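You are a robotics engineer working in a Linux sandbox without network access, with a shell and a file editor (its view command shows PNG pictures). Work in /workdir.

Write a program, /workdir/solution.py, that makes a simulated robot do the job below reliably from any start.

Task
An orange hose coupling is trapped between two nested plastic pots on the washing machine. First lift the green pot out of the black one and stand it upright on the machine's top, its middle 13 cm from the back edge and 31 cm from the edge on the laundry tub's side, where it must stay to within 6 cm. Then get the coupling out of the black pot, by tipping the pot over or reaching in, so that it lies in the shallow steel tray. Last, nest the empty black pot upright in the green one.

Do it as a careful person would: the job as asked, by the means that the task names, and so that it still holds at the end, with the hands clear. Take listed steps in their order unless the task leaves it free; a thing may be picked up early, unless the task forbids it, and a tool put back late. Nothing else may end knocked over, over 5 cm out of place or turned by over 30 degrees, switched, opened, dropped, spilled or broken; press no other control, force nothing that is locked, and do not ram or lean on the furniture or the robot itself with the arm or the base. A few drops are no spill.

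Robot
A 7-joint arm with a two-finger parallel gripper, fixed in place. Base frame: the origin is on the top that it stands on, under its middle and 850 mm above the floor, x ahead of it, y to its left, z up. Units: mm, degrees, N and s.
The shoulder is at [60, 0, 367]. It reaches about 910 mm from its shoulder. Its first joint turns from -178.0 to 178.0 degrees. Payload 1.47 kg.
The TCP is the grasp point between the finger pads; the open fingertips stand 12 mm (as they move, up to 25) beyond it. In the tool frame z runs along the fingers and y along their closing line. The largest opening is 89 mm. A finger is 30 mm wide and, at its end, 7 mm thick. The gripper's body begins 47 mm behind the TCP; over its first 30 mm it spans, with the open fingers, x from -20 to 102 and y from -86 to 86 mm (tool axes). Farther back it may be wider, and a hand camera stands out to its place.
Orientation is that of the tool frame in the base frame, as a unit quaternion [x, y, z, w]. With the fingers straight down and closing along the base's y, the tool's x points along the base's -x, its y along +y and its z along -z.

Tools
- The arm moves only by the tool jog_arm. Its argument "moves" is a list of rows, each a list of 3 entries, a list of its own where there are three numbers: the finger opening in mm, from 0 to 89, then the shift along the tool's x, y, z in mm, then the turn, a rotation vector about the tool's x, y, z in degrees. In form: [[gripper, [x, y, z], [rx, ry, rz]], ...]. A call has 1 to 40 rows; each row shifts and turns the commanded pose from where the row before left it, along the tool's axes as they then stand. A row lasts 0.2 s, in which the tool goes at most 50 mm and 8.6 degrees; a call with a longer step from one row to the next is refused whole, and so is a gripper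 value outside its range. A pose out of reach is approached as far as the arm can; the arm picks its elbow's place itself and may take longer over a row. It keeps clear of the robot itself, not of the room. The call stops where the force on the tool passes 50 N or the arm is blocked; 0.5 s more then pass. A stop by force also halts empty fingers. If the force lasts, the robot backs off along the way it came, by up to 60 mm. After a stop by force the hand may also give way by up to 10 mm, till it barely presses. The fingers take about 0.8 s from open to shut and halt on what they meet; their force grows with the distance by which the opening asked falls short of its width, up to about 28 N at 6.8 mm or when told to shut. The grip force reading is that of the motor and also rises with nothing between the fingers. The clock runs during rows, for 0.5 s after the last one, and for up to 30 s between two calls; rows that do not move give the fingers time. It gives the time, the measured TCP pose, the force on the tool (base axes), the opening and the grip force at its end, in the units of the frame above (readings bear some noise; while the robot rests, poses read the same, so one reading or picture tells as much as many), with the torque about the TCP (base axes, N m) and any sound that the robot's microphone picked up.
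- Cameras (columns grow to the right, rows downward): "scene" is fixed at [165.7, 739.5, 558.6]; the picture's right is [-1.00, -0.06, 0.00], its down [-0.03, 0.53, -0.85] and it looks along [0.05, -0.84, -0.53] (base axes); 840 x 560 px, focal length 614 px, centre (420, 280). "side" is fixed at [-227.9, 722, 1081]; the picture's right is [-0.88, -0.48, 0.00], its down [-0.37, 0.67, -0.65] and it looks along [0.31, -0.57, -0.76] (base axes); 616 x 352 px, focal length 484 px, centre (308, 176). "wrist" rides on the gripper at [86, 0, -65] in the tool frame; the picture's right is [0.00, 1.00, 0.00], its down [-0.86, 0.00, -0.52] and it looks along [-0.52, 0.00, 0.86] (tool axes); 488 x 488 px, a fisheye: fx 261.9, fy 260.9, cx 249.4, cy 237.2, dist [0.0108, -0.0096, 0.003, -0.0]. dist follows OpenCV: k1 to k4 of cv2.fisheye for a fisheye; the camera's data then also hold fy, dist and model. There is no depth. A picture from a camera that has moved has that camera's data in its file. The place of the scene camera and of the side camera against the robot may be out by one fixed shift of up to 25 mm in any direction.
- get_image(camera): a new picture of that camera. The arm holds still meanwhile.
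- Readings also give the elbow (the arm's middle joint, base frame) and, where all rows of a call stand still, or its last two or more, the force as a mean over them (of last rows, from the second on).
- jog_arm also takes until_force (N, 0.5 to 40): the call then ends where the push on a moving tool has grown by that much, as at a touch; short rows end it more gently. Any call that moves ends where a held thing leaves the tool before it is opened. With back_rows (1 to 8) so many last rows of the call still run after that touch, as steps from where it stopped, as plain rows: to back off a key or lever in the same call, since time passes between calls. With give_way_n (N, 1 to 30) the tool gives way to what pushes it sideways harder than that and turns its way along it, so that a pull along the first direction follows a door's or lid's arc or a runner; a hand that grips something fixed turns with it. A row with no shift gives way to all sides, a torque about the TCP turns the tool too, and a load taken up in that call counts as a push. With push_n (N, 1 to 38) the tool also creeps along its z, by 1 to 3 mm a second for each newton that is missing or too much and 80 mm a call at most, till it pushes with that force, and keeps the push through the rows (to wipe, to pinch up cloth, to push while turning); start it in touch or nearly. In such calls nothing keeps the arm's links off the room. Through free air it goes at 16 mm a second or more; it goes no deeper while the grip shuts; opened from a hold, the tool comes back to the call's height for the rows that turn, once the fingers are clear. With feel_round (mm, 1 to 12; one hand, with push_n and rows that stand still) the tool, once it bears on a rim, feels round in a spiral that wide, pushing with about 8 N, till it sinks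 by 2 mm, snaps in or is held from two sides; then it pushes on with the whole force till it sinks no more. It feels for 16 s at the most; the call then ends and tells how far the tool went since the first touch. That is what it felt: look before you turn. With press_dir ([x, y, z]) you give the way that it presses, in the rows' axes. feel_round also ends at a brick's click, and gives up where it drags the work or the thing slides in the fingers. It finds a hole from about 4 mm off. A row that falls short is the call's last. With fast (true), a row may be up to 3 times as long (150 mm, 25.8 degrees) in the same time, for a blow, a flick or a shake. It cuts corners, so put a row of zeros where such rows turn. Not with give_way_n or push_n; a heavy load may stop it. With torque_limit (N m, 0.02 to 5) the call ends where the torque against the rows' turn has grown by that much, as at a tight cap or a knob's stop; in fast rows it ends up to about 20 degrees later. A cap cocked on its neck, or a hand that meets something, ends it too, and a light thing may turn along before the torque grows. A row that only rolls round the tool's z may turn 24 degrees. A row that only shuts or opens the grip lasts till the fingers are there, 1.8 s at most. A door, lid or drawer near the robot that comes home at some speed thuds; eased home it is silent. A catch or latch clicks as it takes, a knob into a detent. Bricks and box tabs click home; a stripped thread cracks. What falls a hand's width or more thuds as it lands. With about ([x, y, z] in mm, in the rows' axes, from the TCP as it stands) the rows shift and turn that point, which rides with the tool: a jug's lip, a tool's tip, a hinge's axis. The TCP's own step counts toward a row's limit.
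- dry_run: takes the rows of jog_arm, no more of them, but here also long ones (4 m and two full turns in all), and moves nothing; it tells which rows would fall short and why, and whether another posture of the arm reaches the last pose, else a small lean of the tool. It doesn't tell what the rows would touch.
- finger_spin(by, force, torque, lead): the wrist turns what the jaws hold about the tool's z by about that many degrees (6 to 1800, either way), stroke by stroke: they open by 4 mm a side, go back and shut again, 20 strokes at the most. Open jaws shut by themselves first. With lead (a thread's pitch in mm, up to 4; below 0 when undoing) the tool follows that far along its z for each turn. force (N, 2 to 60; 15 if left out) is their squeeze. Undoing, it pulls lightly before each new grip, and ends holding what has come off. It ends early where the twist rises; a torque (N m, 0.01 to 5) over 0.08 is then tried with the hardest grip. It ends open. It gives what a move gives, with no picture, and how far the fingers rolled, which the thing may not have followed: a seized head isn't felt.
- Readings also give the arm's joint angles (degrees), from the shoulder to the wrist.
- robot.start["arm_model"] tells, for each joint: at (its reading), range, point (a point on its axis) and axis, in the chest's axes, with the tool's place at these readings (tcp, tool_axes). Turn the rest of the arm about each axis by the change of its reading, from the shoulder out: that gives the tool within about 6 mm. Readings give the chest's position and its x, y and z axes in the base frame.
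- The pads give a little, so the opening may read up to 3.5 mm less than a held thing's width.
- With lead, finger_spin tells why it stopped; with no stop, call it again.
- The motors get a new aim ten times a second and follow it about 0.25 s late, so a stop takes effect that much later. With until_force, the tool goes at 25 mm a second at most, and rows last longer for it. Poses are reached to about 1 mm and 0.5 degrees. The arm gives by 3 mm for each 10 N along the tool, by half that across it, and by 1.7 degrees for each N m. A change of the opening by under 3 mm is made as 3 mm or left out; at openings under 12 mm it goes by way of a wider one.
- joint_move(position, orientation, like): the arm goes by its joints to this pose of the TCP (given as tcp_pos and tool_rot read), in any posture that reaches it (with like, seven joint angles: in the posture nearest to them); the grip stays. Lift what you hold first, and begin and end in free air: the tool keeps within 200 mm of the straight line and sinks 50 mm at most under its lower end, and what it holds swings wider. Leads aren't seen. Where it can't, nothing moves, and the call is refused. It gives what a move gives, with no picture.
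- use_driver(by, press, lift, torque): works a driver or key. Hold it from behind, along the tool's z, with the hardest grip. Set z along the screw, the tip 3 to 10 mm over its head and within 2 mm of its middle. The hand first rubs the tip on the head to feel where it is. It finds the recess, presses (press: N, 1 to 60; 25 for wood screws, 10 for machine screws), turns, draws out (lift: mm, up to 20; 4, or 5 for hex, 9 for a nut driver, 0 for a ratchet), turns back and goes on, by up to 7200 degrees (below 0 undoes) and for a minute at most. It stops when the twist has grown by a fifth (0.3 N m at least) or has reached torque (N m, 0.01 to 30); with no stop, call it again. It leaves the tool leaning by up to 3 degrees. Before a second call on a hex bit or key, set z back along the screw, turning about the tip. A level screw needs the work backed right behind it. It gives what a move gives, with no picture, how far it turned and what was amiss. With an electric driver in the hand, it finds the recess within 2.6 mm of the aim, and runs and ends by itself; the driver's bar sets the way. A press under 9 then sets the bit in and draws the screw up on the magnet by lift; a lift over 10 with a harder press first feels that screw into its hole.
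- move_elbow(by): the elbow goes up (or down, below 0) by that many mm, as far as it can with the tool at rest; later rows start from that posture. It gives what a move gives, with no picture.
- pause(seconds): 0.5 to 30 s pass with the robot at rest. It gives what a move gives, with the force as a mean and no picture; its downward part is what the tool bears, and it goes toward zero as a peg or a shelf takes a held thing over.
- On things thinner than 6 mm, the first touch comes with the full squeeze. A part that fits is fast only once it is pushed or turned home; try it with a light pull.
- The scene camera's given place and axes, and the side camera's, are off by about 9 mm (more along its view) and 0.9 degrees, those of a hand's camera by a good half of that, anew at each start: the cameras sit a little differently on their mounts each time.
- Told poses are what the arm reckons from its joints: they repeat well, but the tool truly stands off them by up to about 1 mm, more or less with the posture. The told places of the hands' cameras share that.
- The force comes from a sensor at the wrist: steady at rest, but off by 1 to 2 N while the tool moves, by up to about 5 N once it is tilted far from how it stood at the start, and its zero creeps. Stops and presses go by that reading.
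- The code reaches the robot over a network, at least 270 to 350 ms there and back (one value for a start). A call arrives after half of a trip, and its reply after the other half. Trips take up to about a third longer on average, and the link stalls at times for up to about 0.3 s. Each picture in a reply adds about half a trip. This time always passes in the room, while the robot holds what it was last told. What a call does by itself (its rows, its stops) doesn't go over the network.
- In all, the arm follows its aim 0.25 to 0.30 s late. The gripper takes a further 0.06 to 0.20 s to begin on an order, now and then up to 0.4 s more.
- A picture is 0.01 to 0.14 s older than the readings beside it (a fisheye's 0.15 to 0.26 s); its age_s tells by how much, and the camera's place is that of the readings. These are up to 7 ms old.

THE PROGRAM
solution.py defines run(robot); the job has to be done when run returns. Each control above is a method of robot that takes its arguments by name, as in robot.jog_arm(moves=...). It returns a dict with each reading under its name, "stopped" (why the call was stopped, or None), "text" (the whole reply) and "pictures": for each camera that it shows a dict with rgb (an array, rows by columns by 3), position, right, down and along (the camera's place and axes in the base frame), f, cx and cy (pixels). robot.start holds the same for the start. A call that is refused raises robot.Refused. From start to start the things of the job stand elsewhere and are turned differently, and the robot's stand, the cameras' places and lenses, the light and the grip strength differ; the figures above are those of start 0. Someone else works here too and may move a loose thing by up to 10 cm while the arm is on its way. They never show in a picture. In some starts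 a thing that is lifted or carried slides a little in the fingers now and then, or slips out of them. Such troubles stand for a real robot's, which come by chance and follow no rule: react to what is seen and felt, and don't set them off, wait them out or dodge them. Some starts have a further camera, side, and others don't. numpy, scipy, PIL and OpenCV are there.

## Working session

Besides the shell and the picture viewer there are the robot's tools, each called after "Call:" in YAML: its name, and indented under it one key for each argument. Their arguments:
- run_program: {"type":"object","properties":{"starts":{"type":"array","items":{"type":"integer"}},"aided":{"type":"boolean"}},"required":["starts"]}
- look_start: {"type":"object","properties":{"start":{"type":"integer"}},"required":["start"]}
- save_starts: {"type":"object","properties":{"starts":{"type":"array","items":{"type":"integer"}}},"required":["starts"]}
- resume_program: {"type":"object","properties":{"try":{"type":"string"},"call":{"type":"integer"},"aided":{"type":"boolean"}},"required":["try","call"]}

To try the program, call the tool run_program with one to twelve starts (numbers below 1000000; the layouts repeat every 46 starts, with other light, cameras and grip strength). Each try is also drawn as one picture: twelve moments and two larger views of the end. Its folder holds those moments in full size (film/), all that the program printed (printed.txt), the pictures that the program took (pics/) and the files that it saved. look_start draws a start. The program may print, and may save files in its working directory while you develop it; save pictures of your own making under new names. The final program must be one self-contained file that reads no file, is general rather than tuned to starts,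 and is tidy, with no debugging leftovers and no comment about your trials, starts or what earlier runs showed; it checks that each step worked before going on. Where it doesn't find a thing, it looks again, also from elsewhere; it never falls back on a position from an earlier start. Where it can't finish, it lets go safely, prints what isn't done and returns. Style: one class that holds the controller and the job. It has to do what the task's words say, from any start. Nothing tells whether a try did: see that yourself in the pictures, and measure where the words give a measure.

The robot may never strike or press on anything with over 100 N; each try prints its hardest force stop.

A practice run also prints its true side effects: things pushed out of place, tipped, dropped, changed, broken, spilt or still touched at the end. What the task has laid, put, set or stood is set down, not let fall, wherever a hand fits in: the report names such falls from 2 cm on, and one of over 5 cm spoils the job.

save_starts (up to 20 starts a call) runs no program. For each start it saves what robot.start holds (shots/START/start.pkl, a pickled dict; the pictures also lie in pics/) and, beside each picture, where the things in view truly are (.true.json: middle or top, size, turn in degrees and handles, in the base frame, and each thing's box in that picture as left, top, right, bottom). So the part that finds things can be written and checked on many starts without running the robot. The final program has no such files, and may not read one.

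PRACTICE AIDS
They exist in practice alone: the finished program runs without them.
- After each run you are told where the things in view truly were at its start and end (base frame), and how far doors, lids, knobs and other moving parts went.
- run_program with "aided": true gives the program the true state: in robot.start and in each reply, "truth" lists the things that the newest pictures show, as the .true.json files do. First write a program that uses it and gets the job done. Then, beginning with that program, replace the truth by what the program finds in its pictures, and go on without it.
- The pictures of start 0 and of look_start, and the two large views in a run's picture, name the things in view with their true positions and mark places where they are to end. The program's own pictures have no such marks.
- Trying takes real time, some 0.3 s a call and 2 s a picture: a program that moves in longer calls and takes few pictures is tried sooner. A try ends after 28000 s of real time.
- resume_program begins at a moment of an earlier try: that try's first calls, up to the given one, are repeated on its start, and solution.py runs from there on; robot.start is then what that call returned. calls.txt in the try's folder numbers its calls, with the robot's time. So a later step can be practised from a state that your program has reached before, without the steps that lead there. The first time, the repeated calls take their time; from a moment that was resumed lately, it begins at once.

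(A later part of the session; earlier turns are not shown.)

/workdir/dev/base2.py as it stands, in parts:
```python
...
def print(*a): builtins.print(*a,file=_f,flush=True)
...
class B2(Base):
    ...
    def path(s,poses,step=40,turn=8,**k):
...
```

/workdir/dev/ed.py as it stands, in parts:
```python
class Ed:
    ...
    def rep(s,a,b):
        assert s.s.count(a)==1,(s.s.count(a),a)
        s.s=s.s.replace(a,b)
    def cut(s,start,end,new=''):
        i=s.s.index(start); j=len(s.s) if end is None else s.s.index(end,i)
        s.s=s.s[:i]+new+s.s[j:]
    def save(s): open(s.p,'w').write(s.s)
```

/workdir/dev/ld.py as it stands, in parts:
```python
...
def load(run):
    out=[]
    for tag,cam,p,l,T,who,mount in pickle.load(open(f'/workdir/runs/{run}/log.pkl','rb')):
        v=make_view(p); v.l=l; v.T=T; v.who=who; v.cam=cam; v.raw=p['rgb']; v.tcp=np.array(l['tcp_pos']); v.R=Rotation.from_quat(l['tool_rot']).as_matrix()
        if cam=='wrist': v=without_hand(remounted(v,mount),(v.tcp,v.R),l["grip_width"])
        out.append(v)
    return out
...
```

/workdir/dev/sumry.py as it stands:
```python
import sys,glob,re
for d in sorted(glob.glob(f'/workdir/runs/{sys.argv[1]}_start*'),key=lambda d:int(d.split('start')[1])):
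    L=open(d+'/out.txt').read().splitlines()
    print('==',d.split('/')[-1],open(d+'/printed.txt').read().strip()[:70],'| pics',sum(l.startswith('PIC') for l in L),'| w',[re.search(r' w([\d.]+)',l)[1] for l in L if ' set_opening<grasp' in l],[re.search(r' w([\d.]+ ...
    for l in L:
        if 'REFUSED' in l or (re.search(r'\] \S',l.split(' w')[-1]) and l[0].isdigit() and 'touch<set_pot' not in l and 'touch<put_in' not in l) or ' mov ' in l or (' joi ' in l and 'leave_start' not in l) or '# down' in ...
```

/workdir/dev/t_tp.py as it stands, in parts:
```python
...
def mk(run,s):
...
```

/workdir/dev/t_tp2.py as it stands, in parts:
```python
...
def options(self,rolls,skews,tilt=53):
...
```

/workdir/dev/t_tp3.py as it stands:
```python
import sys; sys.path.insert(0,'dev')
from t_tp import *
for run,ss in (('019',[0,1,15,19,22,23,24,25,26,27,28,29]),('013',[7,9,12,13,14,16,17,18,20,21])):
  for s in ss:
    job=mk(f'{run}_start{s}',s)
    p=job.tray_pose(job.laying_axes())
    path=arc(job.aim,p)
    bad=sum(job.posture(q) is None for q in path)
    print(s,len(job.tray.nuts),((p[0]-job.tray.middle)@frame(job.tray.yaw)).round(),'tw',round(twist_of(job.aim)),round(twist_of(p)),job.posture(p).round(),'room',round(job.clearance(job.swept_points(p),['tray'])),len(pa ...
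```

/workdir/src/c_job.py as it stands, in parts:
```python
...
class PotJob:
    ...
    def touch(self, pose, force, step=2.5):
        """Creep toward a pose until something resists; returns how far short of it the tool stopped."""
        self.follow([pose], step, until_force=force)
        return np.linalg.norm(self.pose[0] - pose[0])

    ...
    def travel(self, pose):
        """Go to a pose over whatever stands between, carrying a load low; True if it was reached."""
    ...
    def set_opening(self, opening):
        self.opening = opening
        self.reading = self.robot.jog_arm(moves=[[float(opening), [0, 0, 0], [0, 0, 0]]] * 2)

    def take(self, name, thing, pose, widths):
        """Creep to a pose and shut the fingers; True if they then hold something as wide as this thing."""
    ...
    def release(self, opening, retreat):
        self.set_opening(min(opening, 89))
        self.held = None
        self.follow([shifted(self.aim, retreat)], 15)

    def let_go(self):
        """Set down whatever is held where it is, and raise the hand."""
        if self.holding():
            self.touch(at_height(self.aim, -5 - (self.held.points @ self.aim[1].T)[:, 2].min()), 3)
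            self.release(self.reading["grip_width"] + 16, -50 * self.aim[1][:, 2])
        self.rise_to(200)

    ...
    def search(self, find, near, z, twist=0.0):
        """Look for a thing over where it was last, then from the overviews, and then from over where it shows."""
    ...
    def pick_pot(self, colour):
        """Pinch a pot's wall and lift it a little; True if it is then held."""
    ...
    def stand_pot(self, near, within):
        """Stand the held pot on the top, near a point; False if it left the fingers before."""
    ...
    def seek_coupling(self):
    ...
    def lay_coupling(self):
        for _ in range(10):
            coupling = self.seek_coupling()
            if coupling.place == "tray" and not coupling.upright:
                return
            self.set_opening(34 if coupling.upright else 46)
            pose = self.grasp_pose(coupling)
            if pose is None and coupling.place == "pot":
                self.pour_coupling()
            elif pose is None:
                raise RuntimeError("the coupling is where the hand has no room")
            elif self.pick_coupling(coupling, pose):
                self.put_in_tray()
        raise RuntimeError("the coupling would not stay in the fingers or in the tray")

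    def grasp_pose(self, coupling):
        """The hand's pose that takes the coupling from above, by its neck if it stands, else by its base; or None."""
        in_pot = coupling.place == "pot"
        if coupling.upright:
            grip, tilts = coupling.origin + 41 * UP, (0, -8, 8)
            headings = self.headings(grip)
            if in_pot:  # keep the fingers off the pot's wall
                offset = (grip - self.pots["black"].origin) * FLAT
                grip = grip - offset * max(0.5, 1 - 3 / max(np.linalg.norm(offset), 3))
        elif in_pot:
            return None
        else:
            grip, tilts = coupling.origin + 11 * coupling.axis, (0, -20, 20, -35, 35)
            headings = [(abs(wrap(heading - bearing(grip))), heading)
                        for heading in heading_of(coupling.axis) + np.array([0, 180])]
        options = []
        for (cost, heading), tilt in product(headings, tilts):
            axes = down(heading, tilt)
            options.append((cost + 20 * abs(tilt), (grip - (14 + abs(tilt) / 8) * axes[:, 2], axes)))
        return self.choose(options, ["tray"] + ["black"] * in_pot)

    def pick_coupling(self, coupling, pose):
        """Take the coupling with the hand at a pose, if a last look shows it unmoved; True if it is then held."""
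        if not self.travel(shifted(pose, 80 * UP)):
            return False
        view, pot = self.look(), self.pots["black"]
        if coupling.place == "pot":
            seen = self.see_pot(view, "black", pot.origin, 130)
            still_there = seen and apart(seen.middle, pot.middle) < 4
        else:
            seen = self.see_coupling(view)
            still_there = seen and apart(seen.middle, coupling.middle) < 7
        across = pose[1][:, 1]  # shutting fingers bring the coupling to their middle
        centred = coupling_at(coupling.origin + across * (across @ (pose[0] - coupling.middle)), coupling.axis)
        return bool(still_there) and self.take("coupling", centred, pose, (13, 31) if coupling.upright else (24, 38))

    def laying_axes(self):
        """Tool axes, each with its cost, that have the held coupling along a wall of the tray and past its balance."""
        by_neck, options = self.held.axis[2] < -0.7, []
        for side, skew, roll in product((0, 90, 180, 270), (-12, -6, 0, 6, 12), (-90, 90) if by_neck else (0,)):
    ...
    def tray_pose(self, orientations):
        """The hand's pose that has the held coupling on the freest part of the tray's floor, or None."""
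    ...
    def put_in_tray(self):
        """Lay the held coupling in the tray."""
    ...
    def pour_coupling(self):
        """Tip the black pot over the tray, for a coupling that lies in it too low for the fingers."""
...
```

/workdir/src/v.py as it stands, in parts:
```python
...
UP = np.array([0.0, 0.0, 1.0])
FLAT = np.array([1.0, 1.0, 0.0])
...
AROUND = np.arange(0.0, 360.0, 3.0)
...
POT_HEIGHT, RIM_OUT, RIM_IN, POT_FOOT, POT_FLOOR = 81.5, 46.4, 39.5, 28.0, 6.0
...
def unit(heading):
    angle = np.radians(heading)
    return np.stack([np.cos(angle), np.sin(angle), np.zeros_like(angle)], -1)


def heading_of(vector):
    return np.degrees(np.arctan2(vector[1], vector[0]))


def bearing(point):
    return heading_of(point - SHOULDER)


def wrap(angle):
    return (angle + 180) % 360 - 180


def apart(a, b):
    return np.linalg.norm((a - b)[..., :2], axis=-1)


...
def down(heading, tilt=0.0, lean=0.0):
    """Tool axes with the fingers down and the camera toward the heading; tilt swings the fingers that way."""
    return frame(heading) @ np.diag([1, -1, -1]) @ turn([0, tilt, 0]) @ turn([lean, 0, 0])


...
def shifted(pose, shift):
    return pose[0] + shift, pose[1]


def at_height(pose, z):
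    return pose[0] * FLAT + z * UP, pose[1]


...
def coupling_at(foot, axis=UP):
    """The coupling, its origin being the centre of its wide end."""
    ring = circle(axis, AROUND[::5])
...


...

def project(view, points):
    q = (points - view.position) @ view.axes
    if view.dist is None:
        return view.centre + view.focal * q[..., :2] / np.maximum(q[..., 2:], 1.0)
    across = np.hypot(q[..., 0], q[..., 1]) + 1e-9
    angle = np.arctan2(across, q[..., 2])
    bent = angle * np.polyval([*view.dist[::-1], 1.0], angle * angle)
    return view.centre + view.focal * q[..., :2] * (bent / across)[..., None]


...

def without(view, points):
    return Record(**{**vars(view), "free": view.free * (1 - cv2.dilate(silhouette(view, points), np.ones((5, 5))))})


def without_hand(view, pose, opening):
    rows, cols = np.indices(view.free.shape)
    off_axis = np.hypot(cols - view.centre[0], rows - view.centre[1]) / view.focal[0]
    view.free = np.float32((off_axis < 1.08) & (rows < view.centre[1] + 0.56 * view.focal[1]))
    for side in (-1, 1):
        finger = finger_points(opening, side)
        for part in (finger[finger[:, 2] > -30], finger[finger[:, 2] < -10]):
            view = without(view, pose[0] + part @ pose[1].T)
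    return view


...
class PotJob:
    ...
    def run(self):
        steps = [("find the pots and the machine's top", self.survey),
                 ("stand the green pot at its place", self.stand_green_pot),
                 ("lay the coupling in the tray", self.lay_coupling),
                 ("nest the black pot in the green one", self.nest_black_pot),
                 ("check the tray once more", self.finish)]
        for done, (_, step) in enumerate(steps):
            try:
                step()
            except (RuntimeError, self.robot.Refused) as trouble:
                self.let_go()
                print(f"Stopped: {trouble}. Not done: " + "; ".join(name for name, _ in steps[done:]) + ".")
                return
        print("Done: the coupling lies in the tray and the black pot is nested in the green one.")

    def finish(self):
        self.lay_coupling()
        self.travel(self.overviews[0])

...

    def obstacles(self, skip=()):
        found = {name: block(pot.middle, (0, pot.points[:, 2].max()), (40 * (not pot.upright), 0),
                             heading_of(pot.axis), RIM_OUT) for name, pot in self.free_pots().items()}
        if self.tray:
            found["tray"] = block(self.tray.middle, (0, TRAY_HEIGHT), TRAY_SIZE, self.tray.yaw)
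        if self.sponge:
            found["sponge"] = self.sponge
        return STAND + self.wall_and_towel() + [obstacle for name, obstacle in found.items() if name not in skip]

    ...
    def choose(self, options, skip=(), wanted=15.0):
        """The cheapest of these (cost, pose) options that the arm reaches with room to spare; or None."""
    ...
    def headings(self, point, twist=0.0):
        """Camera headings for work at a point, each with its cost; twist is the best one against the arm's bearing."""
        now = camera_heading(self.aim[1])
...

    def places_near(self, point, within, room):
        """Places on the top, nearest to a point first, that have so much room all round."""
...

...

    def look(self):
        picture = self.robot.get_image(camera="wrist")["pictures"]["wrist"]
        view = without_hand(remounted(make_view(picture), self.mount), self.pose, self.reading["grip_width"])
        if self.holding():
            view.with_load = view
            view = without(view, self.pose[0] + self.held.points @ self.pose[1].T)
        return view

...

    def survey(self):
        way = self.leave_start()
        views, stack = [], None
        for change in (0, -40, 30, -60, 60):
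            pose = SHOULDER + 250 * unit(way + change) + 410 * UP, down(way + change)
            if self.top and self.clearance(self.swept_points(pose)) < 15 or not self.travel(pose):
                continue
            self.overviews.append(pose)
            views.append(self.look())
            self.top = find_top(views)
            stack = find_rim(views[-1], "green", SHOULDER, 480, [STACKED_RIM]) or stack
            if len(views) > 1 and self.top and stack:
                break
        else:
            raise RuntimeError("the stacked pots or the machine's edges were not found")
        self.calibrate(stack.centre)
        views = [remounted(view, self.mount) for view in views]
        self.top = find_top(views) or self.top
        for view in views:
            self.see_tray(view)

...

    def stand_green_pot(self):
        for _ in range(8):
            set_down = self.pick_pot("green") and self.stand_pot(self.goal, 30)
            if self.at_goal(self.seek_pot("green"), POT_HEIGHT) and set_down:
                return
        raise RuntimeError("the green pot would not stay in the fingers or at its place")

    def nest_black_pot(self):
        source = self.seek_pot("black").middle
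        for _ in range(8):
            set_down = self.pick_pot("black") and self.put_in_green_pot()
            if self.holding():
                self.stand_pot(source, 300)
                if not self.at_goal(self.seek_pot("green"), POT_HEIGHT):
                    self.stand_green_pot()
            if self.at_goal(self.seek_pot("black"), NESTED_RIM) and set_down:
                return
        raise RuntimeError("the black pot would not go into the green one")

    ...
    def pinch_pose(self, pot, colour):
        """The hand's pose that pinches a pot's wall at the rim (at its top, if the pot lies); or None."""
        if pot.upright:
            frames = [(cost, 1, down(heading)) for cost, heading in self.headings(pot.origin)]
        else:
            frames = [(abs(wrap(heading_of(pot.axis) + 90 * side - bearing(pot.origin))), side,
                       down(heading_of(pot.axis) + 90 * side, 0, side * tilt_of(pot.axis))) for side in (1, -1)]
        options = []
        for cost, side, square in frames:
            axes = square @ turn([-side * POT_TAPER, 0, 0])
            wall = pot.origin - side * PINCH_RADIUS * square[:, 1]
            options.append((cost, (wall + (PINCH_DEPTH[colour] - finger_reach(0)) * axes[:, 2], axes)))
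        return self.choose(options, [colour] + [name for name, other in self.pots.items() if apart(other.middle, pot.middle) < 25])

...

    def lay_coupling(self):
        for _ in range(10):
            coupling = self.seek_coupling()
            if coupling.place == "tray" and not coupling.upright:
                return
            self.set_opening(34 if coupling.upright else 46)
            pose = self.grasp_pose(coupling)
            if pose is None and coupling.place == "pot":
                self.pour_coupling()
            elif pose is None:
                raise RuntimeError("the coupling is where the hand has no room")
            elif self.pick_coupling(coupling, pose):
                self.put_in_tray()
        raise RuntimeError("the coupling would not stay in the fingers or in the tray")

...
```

```bash
cd /workdir && cat > dev/t_moved.py <<'EOF'
import glob,re,numpy as np
for f in sorted(glob.glob('runs/0*/out.txt')):
    prev={}; ev=[]
    for l in open(f):
        if l.startswith('PIC'):
            T=re.findall(r'\((\w+),\[([-\d,]+)\]',l)
            for n,c in T:
                c=np.array([int(x) for x in c.split(',')])
                key='tray' if n=='part' else 'stack' if n=='plas' and 90<c[2]<96 else None
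                if key and key in prev and np.linalg.norm((c-prev[key])[:2])>12 and (key=='tray' or 'stand_green' in l or 'survey' in l or 'calib' in l): ev.append((l.split()[0],key,(c-prev[key]).tolist()))
                if key: prev[key]=c
    if ev: print(f,ev)
EOF
python dev/t_moved.py; ls runs | wc -l
```

```text
runs/008_start3/out.txt [('PIC7', 'stack', [106, -313, 1])]
runs/009_start0/out.txt [('PIC7', 'stack', [106, -430, 2])]
runs/009_start3/out.txt [('PIC7', 'stack', [106, -308, 2])]
runs/010_start0/out.txt [('PIC7', 'stack', [102, -426, 2])]
runs/010_start12/out.txt [('PIC7', 'stack', [14, -401, 2])]
runs/010_start15/out.txt [('PIC7', 'stack', [-111, -296, 2])]
runs/016_start3/out.txt [('PIC15', 'tray', [19, 26, 0])]
89
```

```bash
cd /workdir && cat > dev/t_moved2.py <<'EOF'
import glob,re,numpy as np,pickle,json,sys
for f in sorted(glob.glob('runs/0*/log.pkl')):
    s=int(f.split('start')[1].split('/')[0])
    try: L=pickle.load(open(f,'rb'))
    except Exception: continue
    T0={}
    for g in glob.glob(f'shots/{s%46}/pics/*.true.json'):
        d=json.load(open(g)); d=d if isinstance(d,list) else d.get('things',d)
        for t in d: T0.setdefault(t['name'],t)
    ev=set()
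    for e in L:
        T=e[4] if len(e)>4 else None
        if not isinstance(T,list): continue
        for t in T:
            if t['name'] in('parts tray','sponge') and t['name'] in T0:
                d=np.subtract(t['centre'],T0[t['name']]['centre'])
                if np.linalg.norm(d)>12: ev.add((t['name'],tuple(int(x)//10*10 for x in d)))
            if t['name']=='plastic pot' and abs(t['centre'][2]-41)<2 and 'plastic pot' in T0:
                top=T0['washing machine top']['centre'] if 'centre' in T0.get('washing machine top',{}) else None
                d=np.subtract(t['centre'],T0['plastic pot']['centre'])[:2]
                if 12<np.linalg.norm(d)<150: ev.add(('black',tuple(int(x)//10*10 for x in d)))
    if ev: print(f.split('/')[1],ev)
EOF
python dev/t_moved2.py 2>&1 | cut -c1-200
```

```text
010_start0 {('black', (30, -10)), ('black', (60, -60))}
016_start19 {('black', (20, -10))}
016_start3 {('black', (20, 0)), ('parts tray', (10, 20, 0))}
016_start8 {('black', (10, -30)), ('black', (0, -30))}
017_start13 {('black', (10, 0))}
017_start3 {('black', (20, 0))}
017_start8 {('black', (-20, 0))}
```

```bash
cd /workdir && sed -i '/self.say("down"/d' src/c_job.py && ./build.sh final && awk 'length>120{print FILENAME":"FNR": "length": "$0}' src/a_geo.py src/b_see.py src/c_job.py; python -m pyflakes solution.py 2>&1 | head; python - <<'EOF'
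import ast,re
s=open('/workdir/solution.py').read(); t=ast.parse(s)
names=[]
for n in ast.walk(t):
    if isinstance(n,(ast.FunctionDef,ast.ClassDef)): names.append(n.name)
for n in t.body:
    if isinstance(n,ast.Assign):
        for x in ast.walk(n.targets[0]):
            if isinstance(x,ast.Name): names.append(x.id)
    if isinstance(n,(ast.Import,ast.ImportFrom)): names+= [a.asname or a.name for a in n.names]
print([n for n in names if len(re.findall(r'\b'+n+r'\b',s))<2])
print([n.name for n in ast.walk(t) if isinstance(n,ast.FunctionDef) and not ast.get_docstring(n) and n.end_lineno-n.lineno>5])
EOF
```

```text
1249 solution.py
src/b_see.py:204: 123:     """The hand camera's true seat (shift, turn) from views of the stacked pot; also its rim and the worst view's share."""
src/c_job.py:233: 122:         places = point * FLAT + np.array([r * unit(a) for r in np.arange(0.0, within + 1, 10) for a in AROUND[::10]])[11:]
src/c_job.py:249: 127:         pose = self.choose([(cost + 2 * (80 - back) + lift, at_height((point - back * unit(heading), down(heading)), z + lift))
src/c_job.py:428: 131:         return self.choose(options, [colour] + [name for name, other in self.pots.items() if apart(other.middle, pot.middle) < 25])
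python3.13: No module named pyflakes
['__init__']
['project', 'without_hand', 'fit', 'match', '__init__', 'run', 'wall_and_towel', 'obstacles', 'look', 'seek_pot', 'survey', 'nest_black_pot', 'seek_coupling', 'lay_coupling']
```

```bash
cd /workdir && python - <<'EOF'
import sys; sys.path.insert(0,'dev')
from ed import Ed
e=Ed('b_see.py')
e.rep('''"""The hand camera's true seat (shift, turn) from views of the stacked pot; also its rim and the worst view's share."""''',
      '''"""From views of the stacked pot: the hand camera's true seat (shift, turn), the rim, the worst view's share."""''')
e.rep('''def project(view, points):
''','''def project(view, points):
    """The pixels at which a pinhole or fisheye view shows these points."""
''')
e.rep('''def without(view, points):
''','''def without(view, points):
    """The view with the convex hull of these points masked."""
''')
e.rep('''def without_hand(view, pose, opening):
''','''def without_hand(view, pose, opening):
    """The hand camera's view with the lens's border, the gripper's body and the fingers masked."""
''')
e.save()
e=Ed('c_job.py')
e.rep('''        places = point * FLAT + np.array([r * unit(a) for r in np.arange(0.0, within + 1, 10) for a in AROUND[::10]])[11:]
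''','''        rings = [radius * unit(AROUND[::10]) for radius in range(10, within + 1, 10)]
        places = point * FLAT + np.vstack([np.zeros(3), *rings])
''')
e.rep('''        pose = self.choose([(cost + 2 * (80 - back) + lift, at_height((point - back * unit(heading), down(heading)), z + lift))
                            for cost, heading in self.headings(point, twist)
                            for back in (80, 60, 30, -20) for lift in (0, 60)])
''','''        options = []
        for (cost, heading), back, lift in product(self.headings(point, twist), (80, 60, 30, -20), (0, 60)):
            place = point * FLAT - back * unit(heading) + (z + lift) * UP
            options.append((cost + 2 * (80 - back) + lift, (place, down(heading))))
        pose = self.choose(options)
''')
e.rep('''        return self.choose(options, [colour] + [name for name, other in self.pots.items() if apart(other.middle, pot.middle) < 25])
''','''        nested = [name for name, other in self.pots.items() if apart(other.middle, pot.middle) < 25]
        return self.choose(options, [colour] + nested)
''')
e.rep('''    def obstacles(self, skip=()):
''','''    def obstacles(self, skip=()):
        """Everything known to stand in the hand's way, but for the loose things named in skip."""
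''')
e.rep('''    def look(self):
''','''    def look(self):
        """A view from the hand, with the hand and its load masked."""
''')
e.rep('''    def survey(self):
''','''    def survey(self):
        """Find the machine's top and the things on it from high up, and calibrate the hand camera."""
''')
e.rep('''    def stand_green_pot(self):
''','''    def stand_green_pot(self):
        """Carry the green pot to its place, till a look shows it standing there."""
''')
e.rep('''    def nest_black_pot(self):
''','''    def nest_black_pot(self):
        """Carry the black pot into the green one, till a look shows it nested there."""
''')
e.rep('''    def lay_coupling(self):
''','''    def lay_coupling(self):
        """Take the coupling to the tray from wherever it is, till a look shows it lying there."""
''')
e.rep('''    def finish(self):
''','''    def finish(self):
        """See that the coupling still lies in the tray, and take the hand well clear."""
''')
e.rep("except (RuntimeError, self.robot.Refused) as trouble:","except (RuntimeError, ValueError, self.robot.Refused) as trouble:")
e.save()
EOF
./build.sh && awk 'length>120' src/v.py; python dev/t_tp3.py | head -3; cat > /tmp/t.py <<'EOF'
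import sys; sys.path.insert(0,'dev')
from t_tp import *
job=mk('019_start0',0); job.held=None
print(job.places_near(job.goal+0,30,58)[:3], len(job.places_near(job.goal,300,58)))
EOF
python /tmp/t.py
```

```text
1305 solution.py
0 4 [ -2. -26.  48.] tw -93 -64 [ 30.  40.   0. 121. -13.  71.  85.] room 130 9 0
1 5 [ -5. -22.  48.] tw -93 -59 [ 26.  40.   0. 122. -16.  71.  84.] room 87 9 0
15 3 [ 1. 26. 48.] tw -89 -51 [-26.  39.   0. 123. -20.  69.  82.] room 35 9 0
[] 65
```

Call:
run_program:
  starts: [4602,9203,13804,18405,23006,27608,32210,36811,41415,46016,50620,55221]
  aided: true

```text
start 4602: the program ran to its end; ended at 228 s after 87 calls; force stops 0; side effects: none; picture: runs/021_start4602/film.png
truly, at the start (base frame, mm): plastic pot middle [235.0, 331.0, 93.0], turned -135.0 degrees; washing machine top top [251.0, 4.0, 0.0], turned -135.0 degrees; parts tray middle [362.0, 190.0, 11.0], turned -135.0 degrees; plastic pot middle [235.0, 331.0, 41.0], turned -135.0 degrees; hex nut middle [380.0, 221.0, 8.0], turned -135.0 degrees; hex nut middle [366.0, 187.0, 8.0], turned -115.0 degrees; hex nut middle [332.0, 173.0, 8.0], turned -95.0 degrees
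truly, at the end (base frame, mm): plastic pot middle [350.0, -107.0, 41.0], turned 143.0 degrees; washing machine top top [251.0, 4.0, 0.0], turned -135.0 degrees; hose coupling middle [352.0, 214.0, 20.0], turned 143.0 degrees; parts tray middle [360.0, 191.0, 11.0], turned -136.0 degrees; plastic pot middle [350.0, -107.0, 65.0], turned 143.0 degrees; hex nut middle [330.0, 175.0, 8.0], turned -96.0 degrees; hex nut middle [364.0, 188.0, 8.0], turned -116.0 degrees; hex nut middle [378.0, 223.0, 8.0], turned -136.0 degrees
truly, parts that move: washing machine soap drawer slides from 0 (shut) to 200 (open) mm: 0 at the start, 0 to 0 on the way, 0 at the end; washing machine program dial turns from 0 (shut) to 315 (open) degrees: 0 at the start, 0 to 0 on the way, 0 at the end; washing machine power button slides from 0 (shut) to 2 (open) mm: -0 at the start, -0 to -0 on the way, -0 at the end
Done: the coupling lies in the tray and the black pot is nested in the green one.

start 9203: the program ran to its end; ended at 224 s after 90 calls; force stops 0; side effects: none; picture: runs/021_start9203/film.png
truly, at the start (base frame, mm): plastic pot middle [200.0, 242.0, 93.0], turned -135.0 degrees; washing machine top top [216.0, 39.0, 0.0], turned -135.0 degrees; parts tray middle [327.0, 101.0, 11.0], turned -135.0 degrees; plastic pot middle [200.0, 243.0, 41.0], turned -135.0 degrees
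truly, at the end (base frame, mm): plastic pot middle [306.0, -68.0, 41.0], turned 148.0 degrees; washing machine top top [216.0, 39.0, 0.0], turned -135.0 degrees; hose coupling middle [336.0, 73.0, 17.0], turned 116.0 degrees; parts tray middle [327.0, 101.0, 11.0], turned -135.0 degrees; plastic pot middle [306.0, -67.0, 65.0], turned 148.0 degrees; hex nut middle [297.0, 85.0, 8.0], turned -95.0 degrees; hex nut middle [345.0, 133.0, 8.0], turned -135.0 degrees; hex nut middle [332.0, 99.0, 8.0], turned -115.0 degrees
truly, parts that move: washing machine soap drawer slides from 0 (shut) to 200 (open) mm: 0 at the start, 0 to 0 on the way, 0 at the end; washing machine program dial turns from 0 (shut) to 315 (open) degrees: 0 at the start, 0 to 0 on the way, 0 at the end; washing machine power button slides from 0 (shut) to 2 (open) mm: -0 at the start, -0 to -0 on the way, -0 at the end; washing machine start button slides from 0 (shut) to 2 (open) mm: -0 at the start, -0 to -0 on the way, -0 at the end
Done: the coupling lies in the tray and the black pot is nested in the green one.

start 13804: the program ran to its end; ended at 230 s after 89 calls; force stops 0; side effects: none; picture: runs/021_start13804/film.png
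truly, at the start (base frame, mm): plastic pot middle [292.0, 203.0, 93.0], turned -135.0 degrees; washing machine top top [216.0, -32.0, 0.0], turned -135.0 degrees; parts tray middle [419.0, 62.0, 11.0], turned -135.0 degrees; plastic pot middle [292.0, 203.0, 41.0], turned -135.0 degrees; tap spout middle [795.0, 308.0, 280.0], turned to 0.0 degrees (shut 0.0, open 60.0); hex nut middle [437.0, 93.0, 8.0], turned -135.0 degrees
truly, at the end (base frame, mm): plastic pot middle [301.0, -147.0, 41.0], turned 150.0 degrees; washing machine top top [216.0, -32.0, 0.0], turned -135.0 degrees; hose coupling middle [428.0, 33.0, 19.0], turned 127.0 degrees; parts tray middle [419.0, 61.0, 11.0], turned -135.0 degrees; plastic pot middle [302.0, -147.0, 66.0], turned 150.0 degrees; hex nut middle [389.0, 45.0, 8.0], turned -95.0 degrees
truly, parts that move: tap spout turns from 0 (shut) to 60 (open) degrees: 0 at the start, 0 to 0 on the way, 0 at the end; washing machine soap drawer slides from 0 (shut) to 200 (open) mm: 0 at the start, 0 to 0 on the way, 0 at the end; washing machine program dial turns from 0 (shut) to 315 (open) degrees: 0 at the start, 0 to 0 on the way, 0 at the end; washing machine power button slides from 0 (shut) to 2 (open) mm: -0 at the start, -0 to -0 on the way, -0 at the end; cold tap turns from 0 (shut) to 85 (open) degrees: 0 at the start, 0 to 0 on the way, 0 at the end
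Done: the coupling lies in the tray and the black pot is nested in the green one.

start 18405: the program ran to its end; ended at 229 s after 90 calls; force stops 0; side effects: none; picture: runs/021_start18405/film.png
truly, at the start (base frame, mm): plastic pot middle [199.0, 296.0, 93.0], turned -135.0 degrees; washing machine top top [216.0, -32.0, 0.0], turned -135.0 degrees; parts tray middle [326.0, 155.0, 11.0], turned -135.0 degrees; plastic pot middle [199.0, 296.0, 41.0], turned -135.0 degrees
truly, at the end (base frame, mm): plastic pot middle [312.0, -144.0, 41.0], turned 130.0 degrees; washing machine top top [216.0, -32.0, 0.0], turned -135.0 degrees; hose coupling middle [337.0, 128.0, 17.0], turned 116.0 degrees; parts tray middle [327.0, 153.0, 11.0], turned -134.0 degrees; plastic pot middle [312.0, -144.0, 66.0], turned 130.0 degrees; hex nut middle [297.0, 136.0, 8.0], turned -94.0 degrees; hex nut middle [331.0, 151.0, 8.0], turned -113.0 degrees; hex nut middle [344.0, 185.0, 8.0], turned -134.0 degrees
truly, parts that move: washing machine soap drawer slides from 0 (shut) to 200 (open) mm: 0 at the start, 0 to 0 on the way, 0 at the end; washing machine program dial turns from 0 (shut) to 315 (open) degrees: 0 at the start, 0 to 0 on the way, 0 at the end
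Done: the coupling lies in the tray and the black pot is nested in the green one.

start 23006: the program ran to its end; ended at 228 s after 88 calls; force stops 0; side effects: none; picture: runs/021_start23006/film.png
truly, at the start (base frame, mm): plastic pot middle [237.0, 208.0, 93.0], turned -135.0 degrees; washing machine top top [251.0, 4.0, 0.0], turned -135.0 degrees; parts tray middle [364.0, 67.0, 11.0], turned -135.0 degrees; plastic pot middle [237.0, 209.0, 41.0], turned -135.0 degrees; hand towel middle [280.0, -272.0, 447.0], its own corners [[357.0, -186.0, 334.0], [194.0, -336.0, 339.0], [208.0, -351.0, 332.0], [365.0, -200.0, 338.0]], 6% lying open; sponge middle [477.0, -46.0, 16.0]; hex nut middle [368.0, 64.0, 8.0], turned -115.0 degrees; hex nut middle [334.0, 51.0, 8.0], turned -95.0 degrees; hex nut middle [382.0, 99.0, 8.0], turned -135.0 degrees
truly, at the end (base frame, mm): plastic pot middle [341.0, -104.0, 41.0], turned 157.0 degrees; washing machine top top [251.0, 4.0, 0.0], turned -135.0 degrees; hose coupling middle [374.0, 40.0, 19.0], turned 128.0 degrees; parts tray middle [364.0, 67.0, 11.0], turned -135.0 degrees; plastic pot middle [342.0, -104.0, 66.0], turned 157.0 degrees; hex nut middle [334.0, 51.0, 8.0], turned -95.0 degrees; hex nut middle [382.0, 99.0, 8.0], turned -135.0 degrees; hex nut middle [368.0, 64.0, 8.0], turned -115.0 degrees
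truly, parts that move: washing machine soap drawer slides from 0 (shut) to 200 (open) mm: 0 at the start, 0 to 0 on the way, 0 at the end; washing machine program dial turns from 0 (shut) to 315 (open) degrees: 0 at the start, 0 to 0 on the way, 0 at the end
Done: the coupling lies in the tray and the black pot is nested in the green one.

start 27608: the program ran to its end; ended at 165 s after 60 calls; force stops 0; side effects: none; picture: runs/021_start27608/film.png
truly, at the start (base frame, mm): plastic pot middle [206.0, 288.0, 93.0], turned -135.0 degrees; washing machine top top [216.0, -32.0, 0.0], turned -135.0 degrees; parts tray middle [334.0, 147.0, 11.0], turned -135.0 degrees; plastic pot middle [206.0, 289.0, 41.0], turned -135.0 degrees; hex nut middle [351.0, 179.0, 8.0], turned -135.0 degrees; tap spout middle [795.0, 308.0, 280.0], turned to 0.0 degrees (shut 0.0, open 60.0); hex nut middle [338.0, 144.0, 8.0], turned -115.0 degrees; hex nut middle [303.0, 131.0, 8.0], turned -95.0 degrees
truly, at the end (base frame, mm): plastic pot middle [313.0, -142.0, 41.0], turned 138.0 degrees; washing machine top top [216.0, -32.0, 0.0], turned -135.0 degrees; hose coupling middle [219.0, 229.0, 14.0], turned -30.0 degrees; parts tray middle [334.0, 147.0, 11.0], turned -135.0 degrees; plastic pot middle [208.0, 288.0, 41.0], turned -135.0 degrees; hex nut middle [303.0, 131.0, 8.0], turned -95.0 degrees; washing machine soap drawer middle [207.0, 239.0, -80.0], slid to 0.0 (shut 0.0, open 200.0); hex nut middle [338.0, 144.0, 8.0], turned -115.0 degrees; hex nut middle [351.0, 179.0, 8.0], turned -135.0 degrees; washing machine program dial middle [15.0, 176.0, -73.0], turned to 0.0 degrees (shut 0.0, open 315.0); sponge middle [447.0,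 34.0, 16.0]; washing machine power button middle [-89.0, 61.0, -89.0], slid to -0.0 (shut 0.0, open 2.0)
truly, parts that move: tap spout turns from 0 (shut) to 60 (open) degrees: 0 at the start, 0 to 0 on the way, 0 at the end; washing machine soap drawer slides from 0 (shut) to 200 (open) mm: 0 at the start, 0 to 0 on the way, 0 at the end; washing machine program dial turns from 0 (shut) to 315 (open) degrees: 0 at the start, 0 to 0 on the way, 0 at the end; washing machine power button slides from 0 (shut) to 2 (open) mm: -0 at the start, -0 to -0 on the way, -0 at the end
Stopped: the coupling is where the hand has no room. Not done: lay the coupling in the tray; nest the black pot in the green one; check the tray once more.

start 32210: the program ran to its end; ended at 268 s after 107 calls; force stops 0; side effects: none; picture: runs/021_start32210/film.png
truly, at the start (base frame, mm): plastic pot middle [243.0, 214.0, 93.0], turned -135.0 degrees; washing machine top top [251.0, 4.0, 0.0], turned -135.0 degrees; parts tray middle [370.0, 73.0, 11.0], turned -135.0 degrees; plastic pot middle [242.0, 214.0, 41.0], turned -135.0 degrees; hand towel middle [280.0, -272.0, 447.0], its own corners [[357.0, -186.0, 334.0], [194.0, -336.0, 339.0], [208.0, -351.0, 332.0], [365.0, -200.0, 338.0]], 6% lying open; hex nut middle [339.0, 57.0, 8.0], turned -95.0 degrees
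truly, at the end (base frame, mm): plastic pot middle [342.0, -106.0, 41.0], turned 158.0 degrees; washing machine top top [251.0, 4.0, 0.0], turned -135.0 degrees; hose coupling middle [403.0, 74.0, 19.0], turned -23.0 degrees; parts tray middle [374.0, 72.0, 11.0], turned -137.0 degrees; plastic pot middle [342.0, -106.0, 66.0], turned 158.0 degrees; hex nut middle [343.0, 57.0, 8.0], turned -97.0 degrees; hex nut middle [392.0, 104.0, 8.0], turned -134.0 degrees; hex nut middle [377.0, 69.0, 8.0], turned -118.0 degrees
truly, parts that move: washing machine soap drawer slides from 0 (shut) to 200 (open) mm: 0 at the start, 0 to 0 on the way, 0 at the end; washing machine program dial turns from 0 (shut) to 315 (open) degrees: 0 at the start, 0 to 0 on the way, 0 at the end
Done: the coupling lies in the tray and the black pot is nested in the green one.

start 36811: the program ran to its end; ended at 226 s after 87 calls; force stops 0; side effects: none; picture: runs/021_start36811/film.png
truly, at the start (base frame, mm): plastic pot middle [296.0, 199.0, 93.0], turned -135.0 degrees; washing machine top top [216.0, -32.0, 0.0], turned -135.0 degrees; parts tray middle [424.0, 57.0, 11.0], turned -135.0 degrees; plastic pot middle [296.0, 199.0, 41.0], turned -135.0 degrees; hand towel middle [244.0, -307.0, 447.0], its own corners [[322.0, -221.0, 334.0], [159.0, -371.0, 339.0], [173.0, -387.0, 332.0], [330.0, -235.0, 338.0]], 6% lying open; hex nut middle [393.0, 41.0, 8.0], turned -95.0 degrees; sponge middle [537.0, -56.0, 16.0]; hex nut middle [428.0, 55.0, 8.0], turned -115.0 degrees
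truly, at the end (base frame, mm): plastic pot middle [316.0, -145.0, 41.0], turned 155.0 degrees; washing machine top top [216.0, -32.0, 0.0], turned -135.0 degrees; hose coupling middle [433.0, 31.0, 19.0], turned 134.0 degrees; parts tray middle [424.0, 57.0, 11.0], turned -135.0 degrees; plastic pot middle [316.0, -145.0, 66.0], turned 155.0 degrees; hex nut middle [393.0, 41.0, 8.0], turned -95.0 degrees; hex nut middle [441.0, 89.0, 8.0], turned -135.0 degrees; hex nut middle [428.0, 55.0, 8.0], turned -114.0 degrees
truly, parts that move: washing machine soap drawer slides from 0 (shut) to 200 (open) mm: 0 at the start, 0 to 0 on the way, 0 at the end; washing machine program dial turns from 0 (shut) to 315 (open) degrees: 0 at the start, 0 to 0 on the way, 0 at the end; washing machine power button slides from 0 (shut) to 2 (open) mm: -0 at the start, -0 to -0 on the way, -0 at the end; cold tap turns from 0 (shut) to 85 (open) degrees: 0 at the start, 0 to 0 on the way, 0 at the end; tap spout turns from 0 (shut) to 60 (open) degrees: 0 at the start, 0 to 0 on the way, 0 at the end
Done: the coupling lies in the tray and the black pot is nested in the green one.

start 41415: the program ran to its end; ended at 287 s after 113 calls; force stops 0; side effects: none; picture: runs/021_start41415/film.png
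truly, at the start (base frame, mm): plastic pot middle [284.0, 30.0, 93.0], turned 180.0 degrees; washing machine top top [180.0, -125.0, 0.0], turned -180.0 degrees; parts tray middle [274.0, -160.0, 11.0], turned -180.0 degrees; plastic pot middle [284.0, 30.0, 41.0], turned 180.0 degrees; hand towel middle [6.0, -340.0, 447.0], its own corners [[121.0, -334.0, 334.0], [-100.0, -325.0, 339.0], [-101.0, -346.0, 332.0], [117.0, -349.0, 338.0]], 6% lying open; sponge middle [274.0, -320.0, 16.0]; hex nut middle [241.0, -150.0, 8.0], turned -140.0 degrees; hex nut middle [275.0, -165.0, 8.0], turned -160.0 degrees; hex nut middle [309.0, -150.0, 8.0], turned -180.0 degrees
truly, at the end (base frame, mm): plastic pot middle [167.0, -259.0, 41.0], turned 104.0 degrees; washing machine top top [180.0, -125.0, 0.0], turned -180.0 degrees; hose coupling middle [262.0, -187.0, 17.0], turned 100.0 degrees; parts tray middle [274.0, -161.0, 11.0], turned -180.0 degrees; plastic pot middle [168.0, -259.0, 66.0], turned 104.0 degrees; hex nut middle [309.0, -151.0, 8.0], turned -180.0 degrees; hex nut middle [241.0, -151.0, 8.0], turned -140.0 degrees; hex nut middle [275.0, -166.0, 8.0], turned -159.0 degrees
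truly, parts that move: washing machine soap drawer slides from 0 (shut) to 200 (open) mm: 0 at the start, 0 to 0 on the way, 0 at the end; washing machine program dial turns from 0 (shut) to 315 (open) degrees: 0 at the start, 0 to 0 on the way, 0 at the end
Done: the coupling lies in the tray and the black pot is nested in the green one.

start 46016: the program ran to its end; ended at 230 s after 89 calls; force stops 0; side effects: none; picture: runs/021_start46016/film.png
truly, at the start (base frame, mm): plastic pot middle [288.0, 330.0, 93.0], turned -135.0 degrees; washing machine top top [216.0, 39.0, 0.0], turned -135.0 degrees; parts tray middle [415.0, 189.0, 11.0], turned -135.0 degrees; plastic pot middle [288.0, 330.0, 41.0], turned -135.0 degrees
truly, at the end (base frame, mm): plastic pot middle [307.0, -72.0, 41.0], turned 155.0 degrees; washing machine top top [216.0, 39.0, 0.0], turned -135.0 degrees; hose coupling middle [425.0, 161.0, 17.0], turned 114.0 degrees; parts tray middle [415.0, 189.0, 11.0], turned -135.0 degrees; plastic pot middle [307.0, -72.0, 66.0], turned 155.0 degrees; hex nut middle [385.0, 173.0, 8.0], turned -95.0 degrees; hand towel middle [244.0, -236.0, 447.0], its own corners [[322.0, -151.0, 334.0], [159.0, -301.0, 339.0], [173.0, -316.0, 332.0], [330.0, -165.0, 338.0]], 6% lying open
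truly, parts that move: washing machine soap drawer slides from 0 (shut) to 200 (open) mm: 0 at the start, 0 to 0 on the way, 0 at the end; washing machine program dial turns from 0 (shut) to 315 (open) degrees: 0 at the start, 0 to 0 on the way, 0 at the end; washing machine power button slides from 0 (shut) to 2 (open) mm: -0 at the start, -0 to -0 on the way, -0 at the end; cold tap turns from 0 (shut) to 85 (open) degrees: 0 at the start, 0 to 0 on the way, 0 at the end
Done: the coupling lies in the tray and the black pot is nested in the green one.

start 50620: the program ran to its end; ended at 233 s after 90 calls; force stops 0; side effects: none; picture: runs/021_start50620/film.png
truly, at the start (base frame, mm): plastic pot middle [204.0, 291.0, 93.0], turned -135.0 degrees; washing machine top top [216.0, -32.0, 0.0], turned -135.0 degrees; parts tray middle [331.0, 150.0, 11.0], turned -135.0 degrees; plastic pot middle [204.0, 291.0, 41.0], turned -135.0 degrees; hex nut middle [349.0, 182.0, 8.0], turned -135.0 degrees; hex nut middle [335.0, 147.0, 8.0], turned -115.0 degrees; hex nut middle [300.0, 134.0, 8.0], turned -95.0 degrees; tap spout middle [795.0, 308.0, 280.0], turned to 0.0 degrees (shut 0.0, open 60.0); sponge middle [444.0, 37.0, 16.0]
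truly, at the end (base frame, mm): plastic pot middle [312.0, -142.0, 41.0], turned 134.0 degrees; washing machine top top [216.0, -32.0, 0.0], turned -135.0 degrees; hose coupling middle [341.0, 122.0, 19.0], turned 126.0 degrees; parts tray middle [332.0, 149.0, 11.0], turned -134.0 degrees; plastic pot middle [312.0, -142.0, 68.0], turned 139.0 degrees; hex nut middle [302.0, 132.0, 8.0], turned -94.0 degrees; hex nut middle [336.0, 146.0, 8.0], turned -114.0 degrees; hex nut middle [349.0, 181.0, 8.0], turned -134.0 degrees
truly, parts that move: tap spout turns from 0 (shut) to 60 (open) degrees: 0 at the start, 0 to 0 on the way, 0 at the end; washing machine soap drawer slides from 0 (shut) to 200 (open) mm: 0 at the start, 0 to 0 on the way, 0 at the end; washing machine program dial turns from 0 (shut) to 315 (open) degrees: 0 at the start, 0 to 0 on the way, 0 at the end; washing machine power button slides from 0 (shut) to 2 (open) mm: -0 at the start, -0 to -0 on the way, -0 at the end; cold tap turns from 0 (shut) to 85 (open) degrees: 0 at the start, 0 to 0 on the way, 0 at the end
Done: the coupling lies in the tray and the black pot is nested in the green one.

start 55221: the program ran to its end; ended at 227 s after 89 calls; force stops 0; side effects: none; picture: runs/021_start55221/film.png
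truly, at the start (base frame, mm): plastic pot middle [285.0, 210.0, 93.0], turned -135.0 degrees; washing machine top top [216.0, -32.0, 0.0], turned -135.0 degrees; parts tray middle [412.0, 69.0, 11.0], turned -135.0 degrees; plastic pot middle [285.0, 210.0, 41.0], turned -135.0 degrees; tap spout middle [795.0, 308.0, 280.0], turned to 0.0 degrees (shut 0.0, open 60.0); hex nut middle [430.0, 100.0, 8.0], turned -135.0 degrees
truly, at the end (base frame, mm): plastic pot middle [316.0, -141.0, 41.0], turned 152.0 degrees; washing machine top top [216.0, -32.0, 0.0], turned -135.0 degrees; hose coupling middle [422.0, 43.0, 19.0], turned 132.0 degrees; parts tray middle [412.0, 69.0, 11.0], turned -135.0 degrees; plastic pot middle [315.0, -141.0, 66.0], turned 152.0 degrees; hex nut middle [382.0, 52.0, 8.0], turned -95.0 degrees; hex nut middle [430.0, 100.0, 8.0], turned -135.0 degrees
truly, parts that move: tap spout turns from 0 (shut) to 60 (open) degrees: 0 at the start, 0 to 0 on the way, 0 at the end; washing machine soap drawer slides from 0 (shut) to 200 (open) mm: 0 at the start, 0 to 0 on the way, 0 at the end; washing machine program dial turns from 0 (shut) to 315 (open) degrees: 0 at the start, 0 to 0 on the way, 0 at the end; washing machine power button slides from 0 (shut) to 2 (open) mm: -0 at the start, -0 to -0 on the way, -0 at the end; cold tap turns from 0 (shut) to 85 (open) degrees: 0 at the start, 0 to 0 on the way, 0 at the end
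Done: the coupling lies in the tray and the black pot is nested in the green one.
```

```bash
cd /workdir && rm -rf src_021 && cp -r src src_021 && python dev/sumry.py 021 | grep -v "mind_elbow" | cut -c1-170 | sed 's/Done: the coupling lies in the tray and the black pot is nested in the/Done/' && python - <<'EOF'
import sys; sys.path.insert(0,'dev')
from ed import Ed
e=Ed('c_job.py')
e.cut('            self.set_opening(34 if coupling.upright else 46)','        raise RuntimeError("the coupling would not stay in the fingers','''            pose = self.grasp_pose(coupling)
            if pose is None and coupling.place == "pot":
                self.pour_coupling()
            elif pose is None:
                self.make_room(coupling)
            elif self.pick_coupling(coupling, pose):
                self.put_in_tray()
''')
e.cut('    def grasp_pose(self, coupling):','    def pick_coupling(','''    def grasp_pose(self, coupling):
        """Open the fingers for a grasp from above and return its pose; None if there is no room for any.

        A standing coupling is taken by its neck, a lying one across its base or else by its two ends.
        """
        in_pot, foot, axis = coupling.place == "pot", coupling.origin, coupling.axis
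        if coupling.upright:
            neck = foot + 41 * UP
            if in_pot:  # keep the fingers off the pot's wall
                offset = (neck - self.pots["black"].origin) * FLAT
                neck = neck - offset * max(0.5, 1 - 3 / max(np.linalg.norm(offset), 3))
            grasps, tilts = [(34, neck, self.headings(neck))], (0, -8, 8)
        elif in_pot:
            return None
        else:
            ways = [(abs(wrap(way - bearing(foot))), way) for way in heading_of(axis) + np.arange(0, 360, 90)]
            grasps = [(46, foot + 11 * axis, ways[::2]), (64, foot + 21 * axis - 3 * UP, ways[1::2])]
            tilts = (0, -20, 20, -35, 35)
        for opening, grip, headings in grasps:
            options = []
            for (cost, heading), tilt in product(headings, tilts):
                axes = down(heading, tilt)
                options.append((cost + 20 * abs(tilt), (grip - (14 + abs(tilt) / 8) * axes[:, 2], axes)))
            self.set_opening(opening)
            pose = self.choose(options, ["black"] * in_pot)
            if pose is not None:
                return pose
        return None

    def make_room(self, coupling):
        """Stand the black pot farther off, if that is what keeps the fingers from the coupling."""
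        source = self.pots["black"].middle
        if apart(source, coupling.middle) > 120:
            raise RuntimeError("the coupling is where the hand has no room")
        if self.pick_pot("black"):
            places = self.places_near(source, 400, RIM_OUT + 20)
            self.stand_pot(max(places, key=lambda place: min(apart(place, coupling.middle), 140), default=source), 30)

''')
e.rep('''        return bool(still_there) and self.take("coupling", centred, pose, (13, 31) if coupling.upright else (24, 38))''',
'''        return bool(still_there) and self.take("coupling", centred, pose, (self.opening - 22, self.opening - 3))''')
e.save()
EOF
cat > dev/x_beside.py <<'EOF'


def DEV(job):
    k = int(abs(job.robot.start["tcp_pos"][0] * 10))
    job.survey()
    job.stand_green_pot()
    c = job.seek_coupling()
    assert job.pick_coupling(c, job.grasp_pose(c))
    tray = job.search(job.see_tray, job.tray.middle, 115, twist=-75)
    pot = job.pots["black"].middle * FLAT
    out = (pot - tray.middle) / apart(pot, tray.middle)
    mode = k % 2
    job.say("mode", mode)
    axes = job.tray_pose(job.laying_axes())[1]
    way = unit(heading_of(axes @ job.held.axis))
    spot = (tray.middle + 66 * out if mode else pot - 56 * out) - 20 * way
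    pts = job.held.points @ axes.T
    low = pts[pts[:, 2].argmin()]
    pose = (spot - low, axes)
    if not mode: pose = shifted(pose, -14 * out)
    job.travel(shifted(pose, 60 * UP)); job.touch(pose, 3)
    job.release(job.reading["grip_width"] + 8, 10 * UP - 40 * job.aim[1][:, 2])
    job.coupling = coupling_at(spot)
    try:
        job.lay_coupling()
        job.nest_black_pot()
    except RuntimeError as e:
        print(e); job.let_go()
EOF
./build.sh dev dev/x_beside.py; python - <<'EOF'
import pickle
print([(s,int(abs(pickle.load(open(f'/workdir/shots/{s}/start.pkl','rb'))['tcp_pos'][0]*10))%2) for s in range(30)])
EOF
```

```text
== 021_start4602 Done | pics 20 | w [] ['9.1', '25.2', '9.1']
== 021_start9203 Done | pics 20 | w [] ['9.3', '26.0', '9.3']
== 021_start13804 Done | pics 20 | w [] ['4.8', '25.6', '4.0']
== 021_start18405 Done | pics 20 | w [] ['9.6', '27.6', '9.6']
== 021_start23006 Done | pics 20 | w [] ['5.2', '25.2', '6.1']
== 021_start27608 Stopped: the coupling is where the hand has no room. Not done: lay the | pics 14 | w [] ['8.4']
    138 jog <genexpr><glide<travel<look_down_on [281,204,114] F[0,0,1] w0.0 [34,-2,9,164,1,18,89] stopped in row 14: the held thing left the tool; the command
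== 021_start32210 Done | pics 24 | w [] ['4.8', '31.9', '4.1']
    132 jog <genexpr><glide<travel<look_down_on [327,149,97] F[0,0,0] w0.0 [5,4,22,162,-7,14,89] stopped in row 12: the held thing left the tool; the command
== 021_start36811 Done | pics 20 | w [] ['6.4', '24.0', '5.8']
== 021_start41415 Done | pics 23 | w [] ['7.6', '25.2', '7.2']
    135 jog <genexpr><glide<travel<look_down_on [305,-84,115] F[0,0,0] w0.0 [-49,-11,36,171,20,18,80] stopped in row 14: the held thing left the tool; the command
    273 joi swing_to<travel<look_down_on<search [184,-210,226] F[0,0,0] w30.4 [-58,-40,-2,168,-2,52,-76] 
== 021_start46016 Done | pics 21 | w [] ['7.6', '26.7', '7.6']
== 021_start50620 Done | pics 20 | w [] ['9.6', '24.8', '8.0']
== 021_start55221 Done | pics 20 | w [] ['4.5', '25.5', '3.2']
1349 solution.py
[(0, 1), (1, 0), (2, 1), (3, 0), (4, 1), (5, 0), (6, 0), (7, 1), (8, 0), (9, 0), (10, 1), (11, 0), (12, 1), (13, 0), (14, 1), (15, 1), (16, 1), (17, 1), (18, 1), (19, 0), (20, 1), (21, 1), (22, 1), (23, 1), (24, 0), (25, 1), (26, 0), (27, 0), (28, 0), (29, 0)]
```

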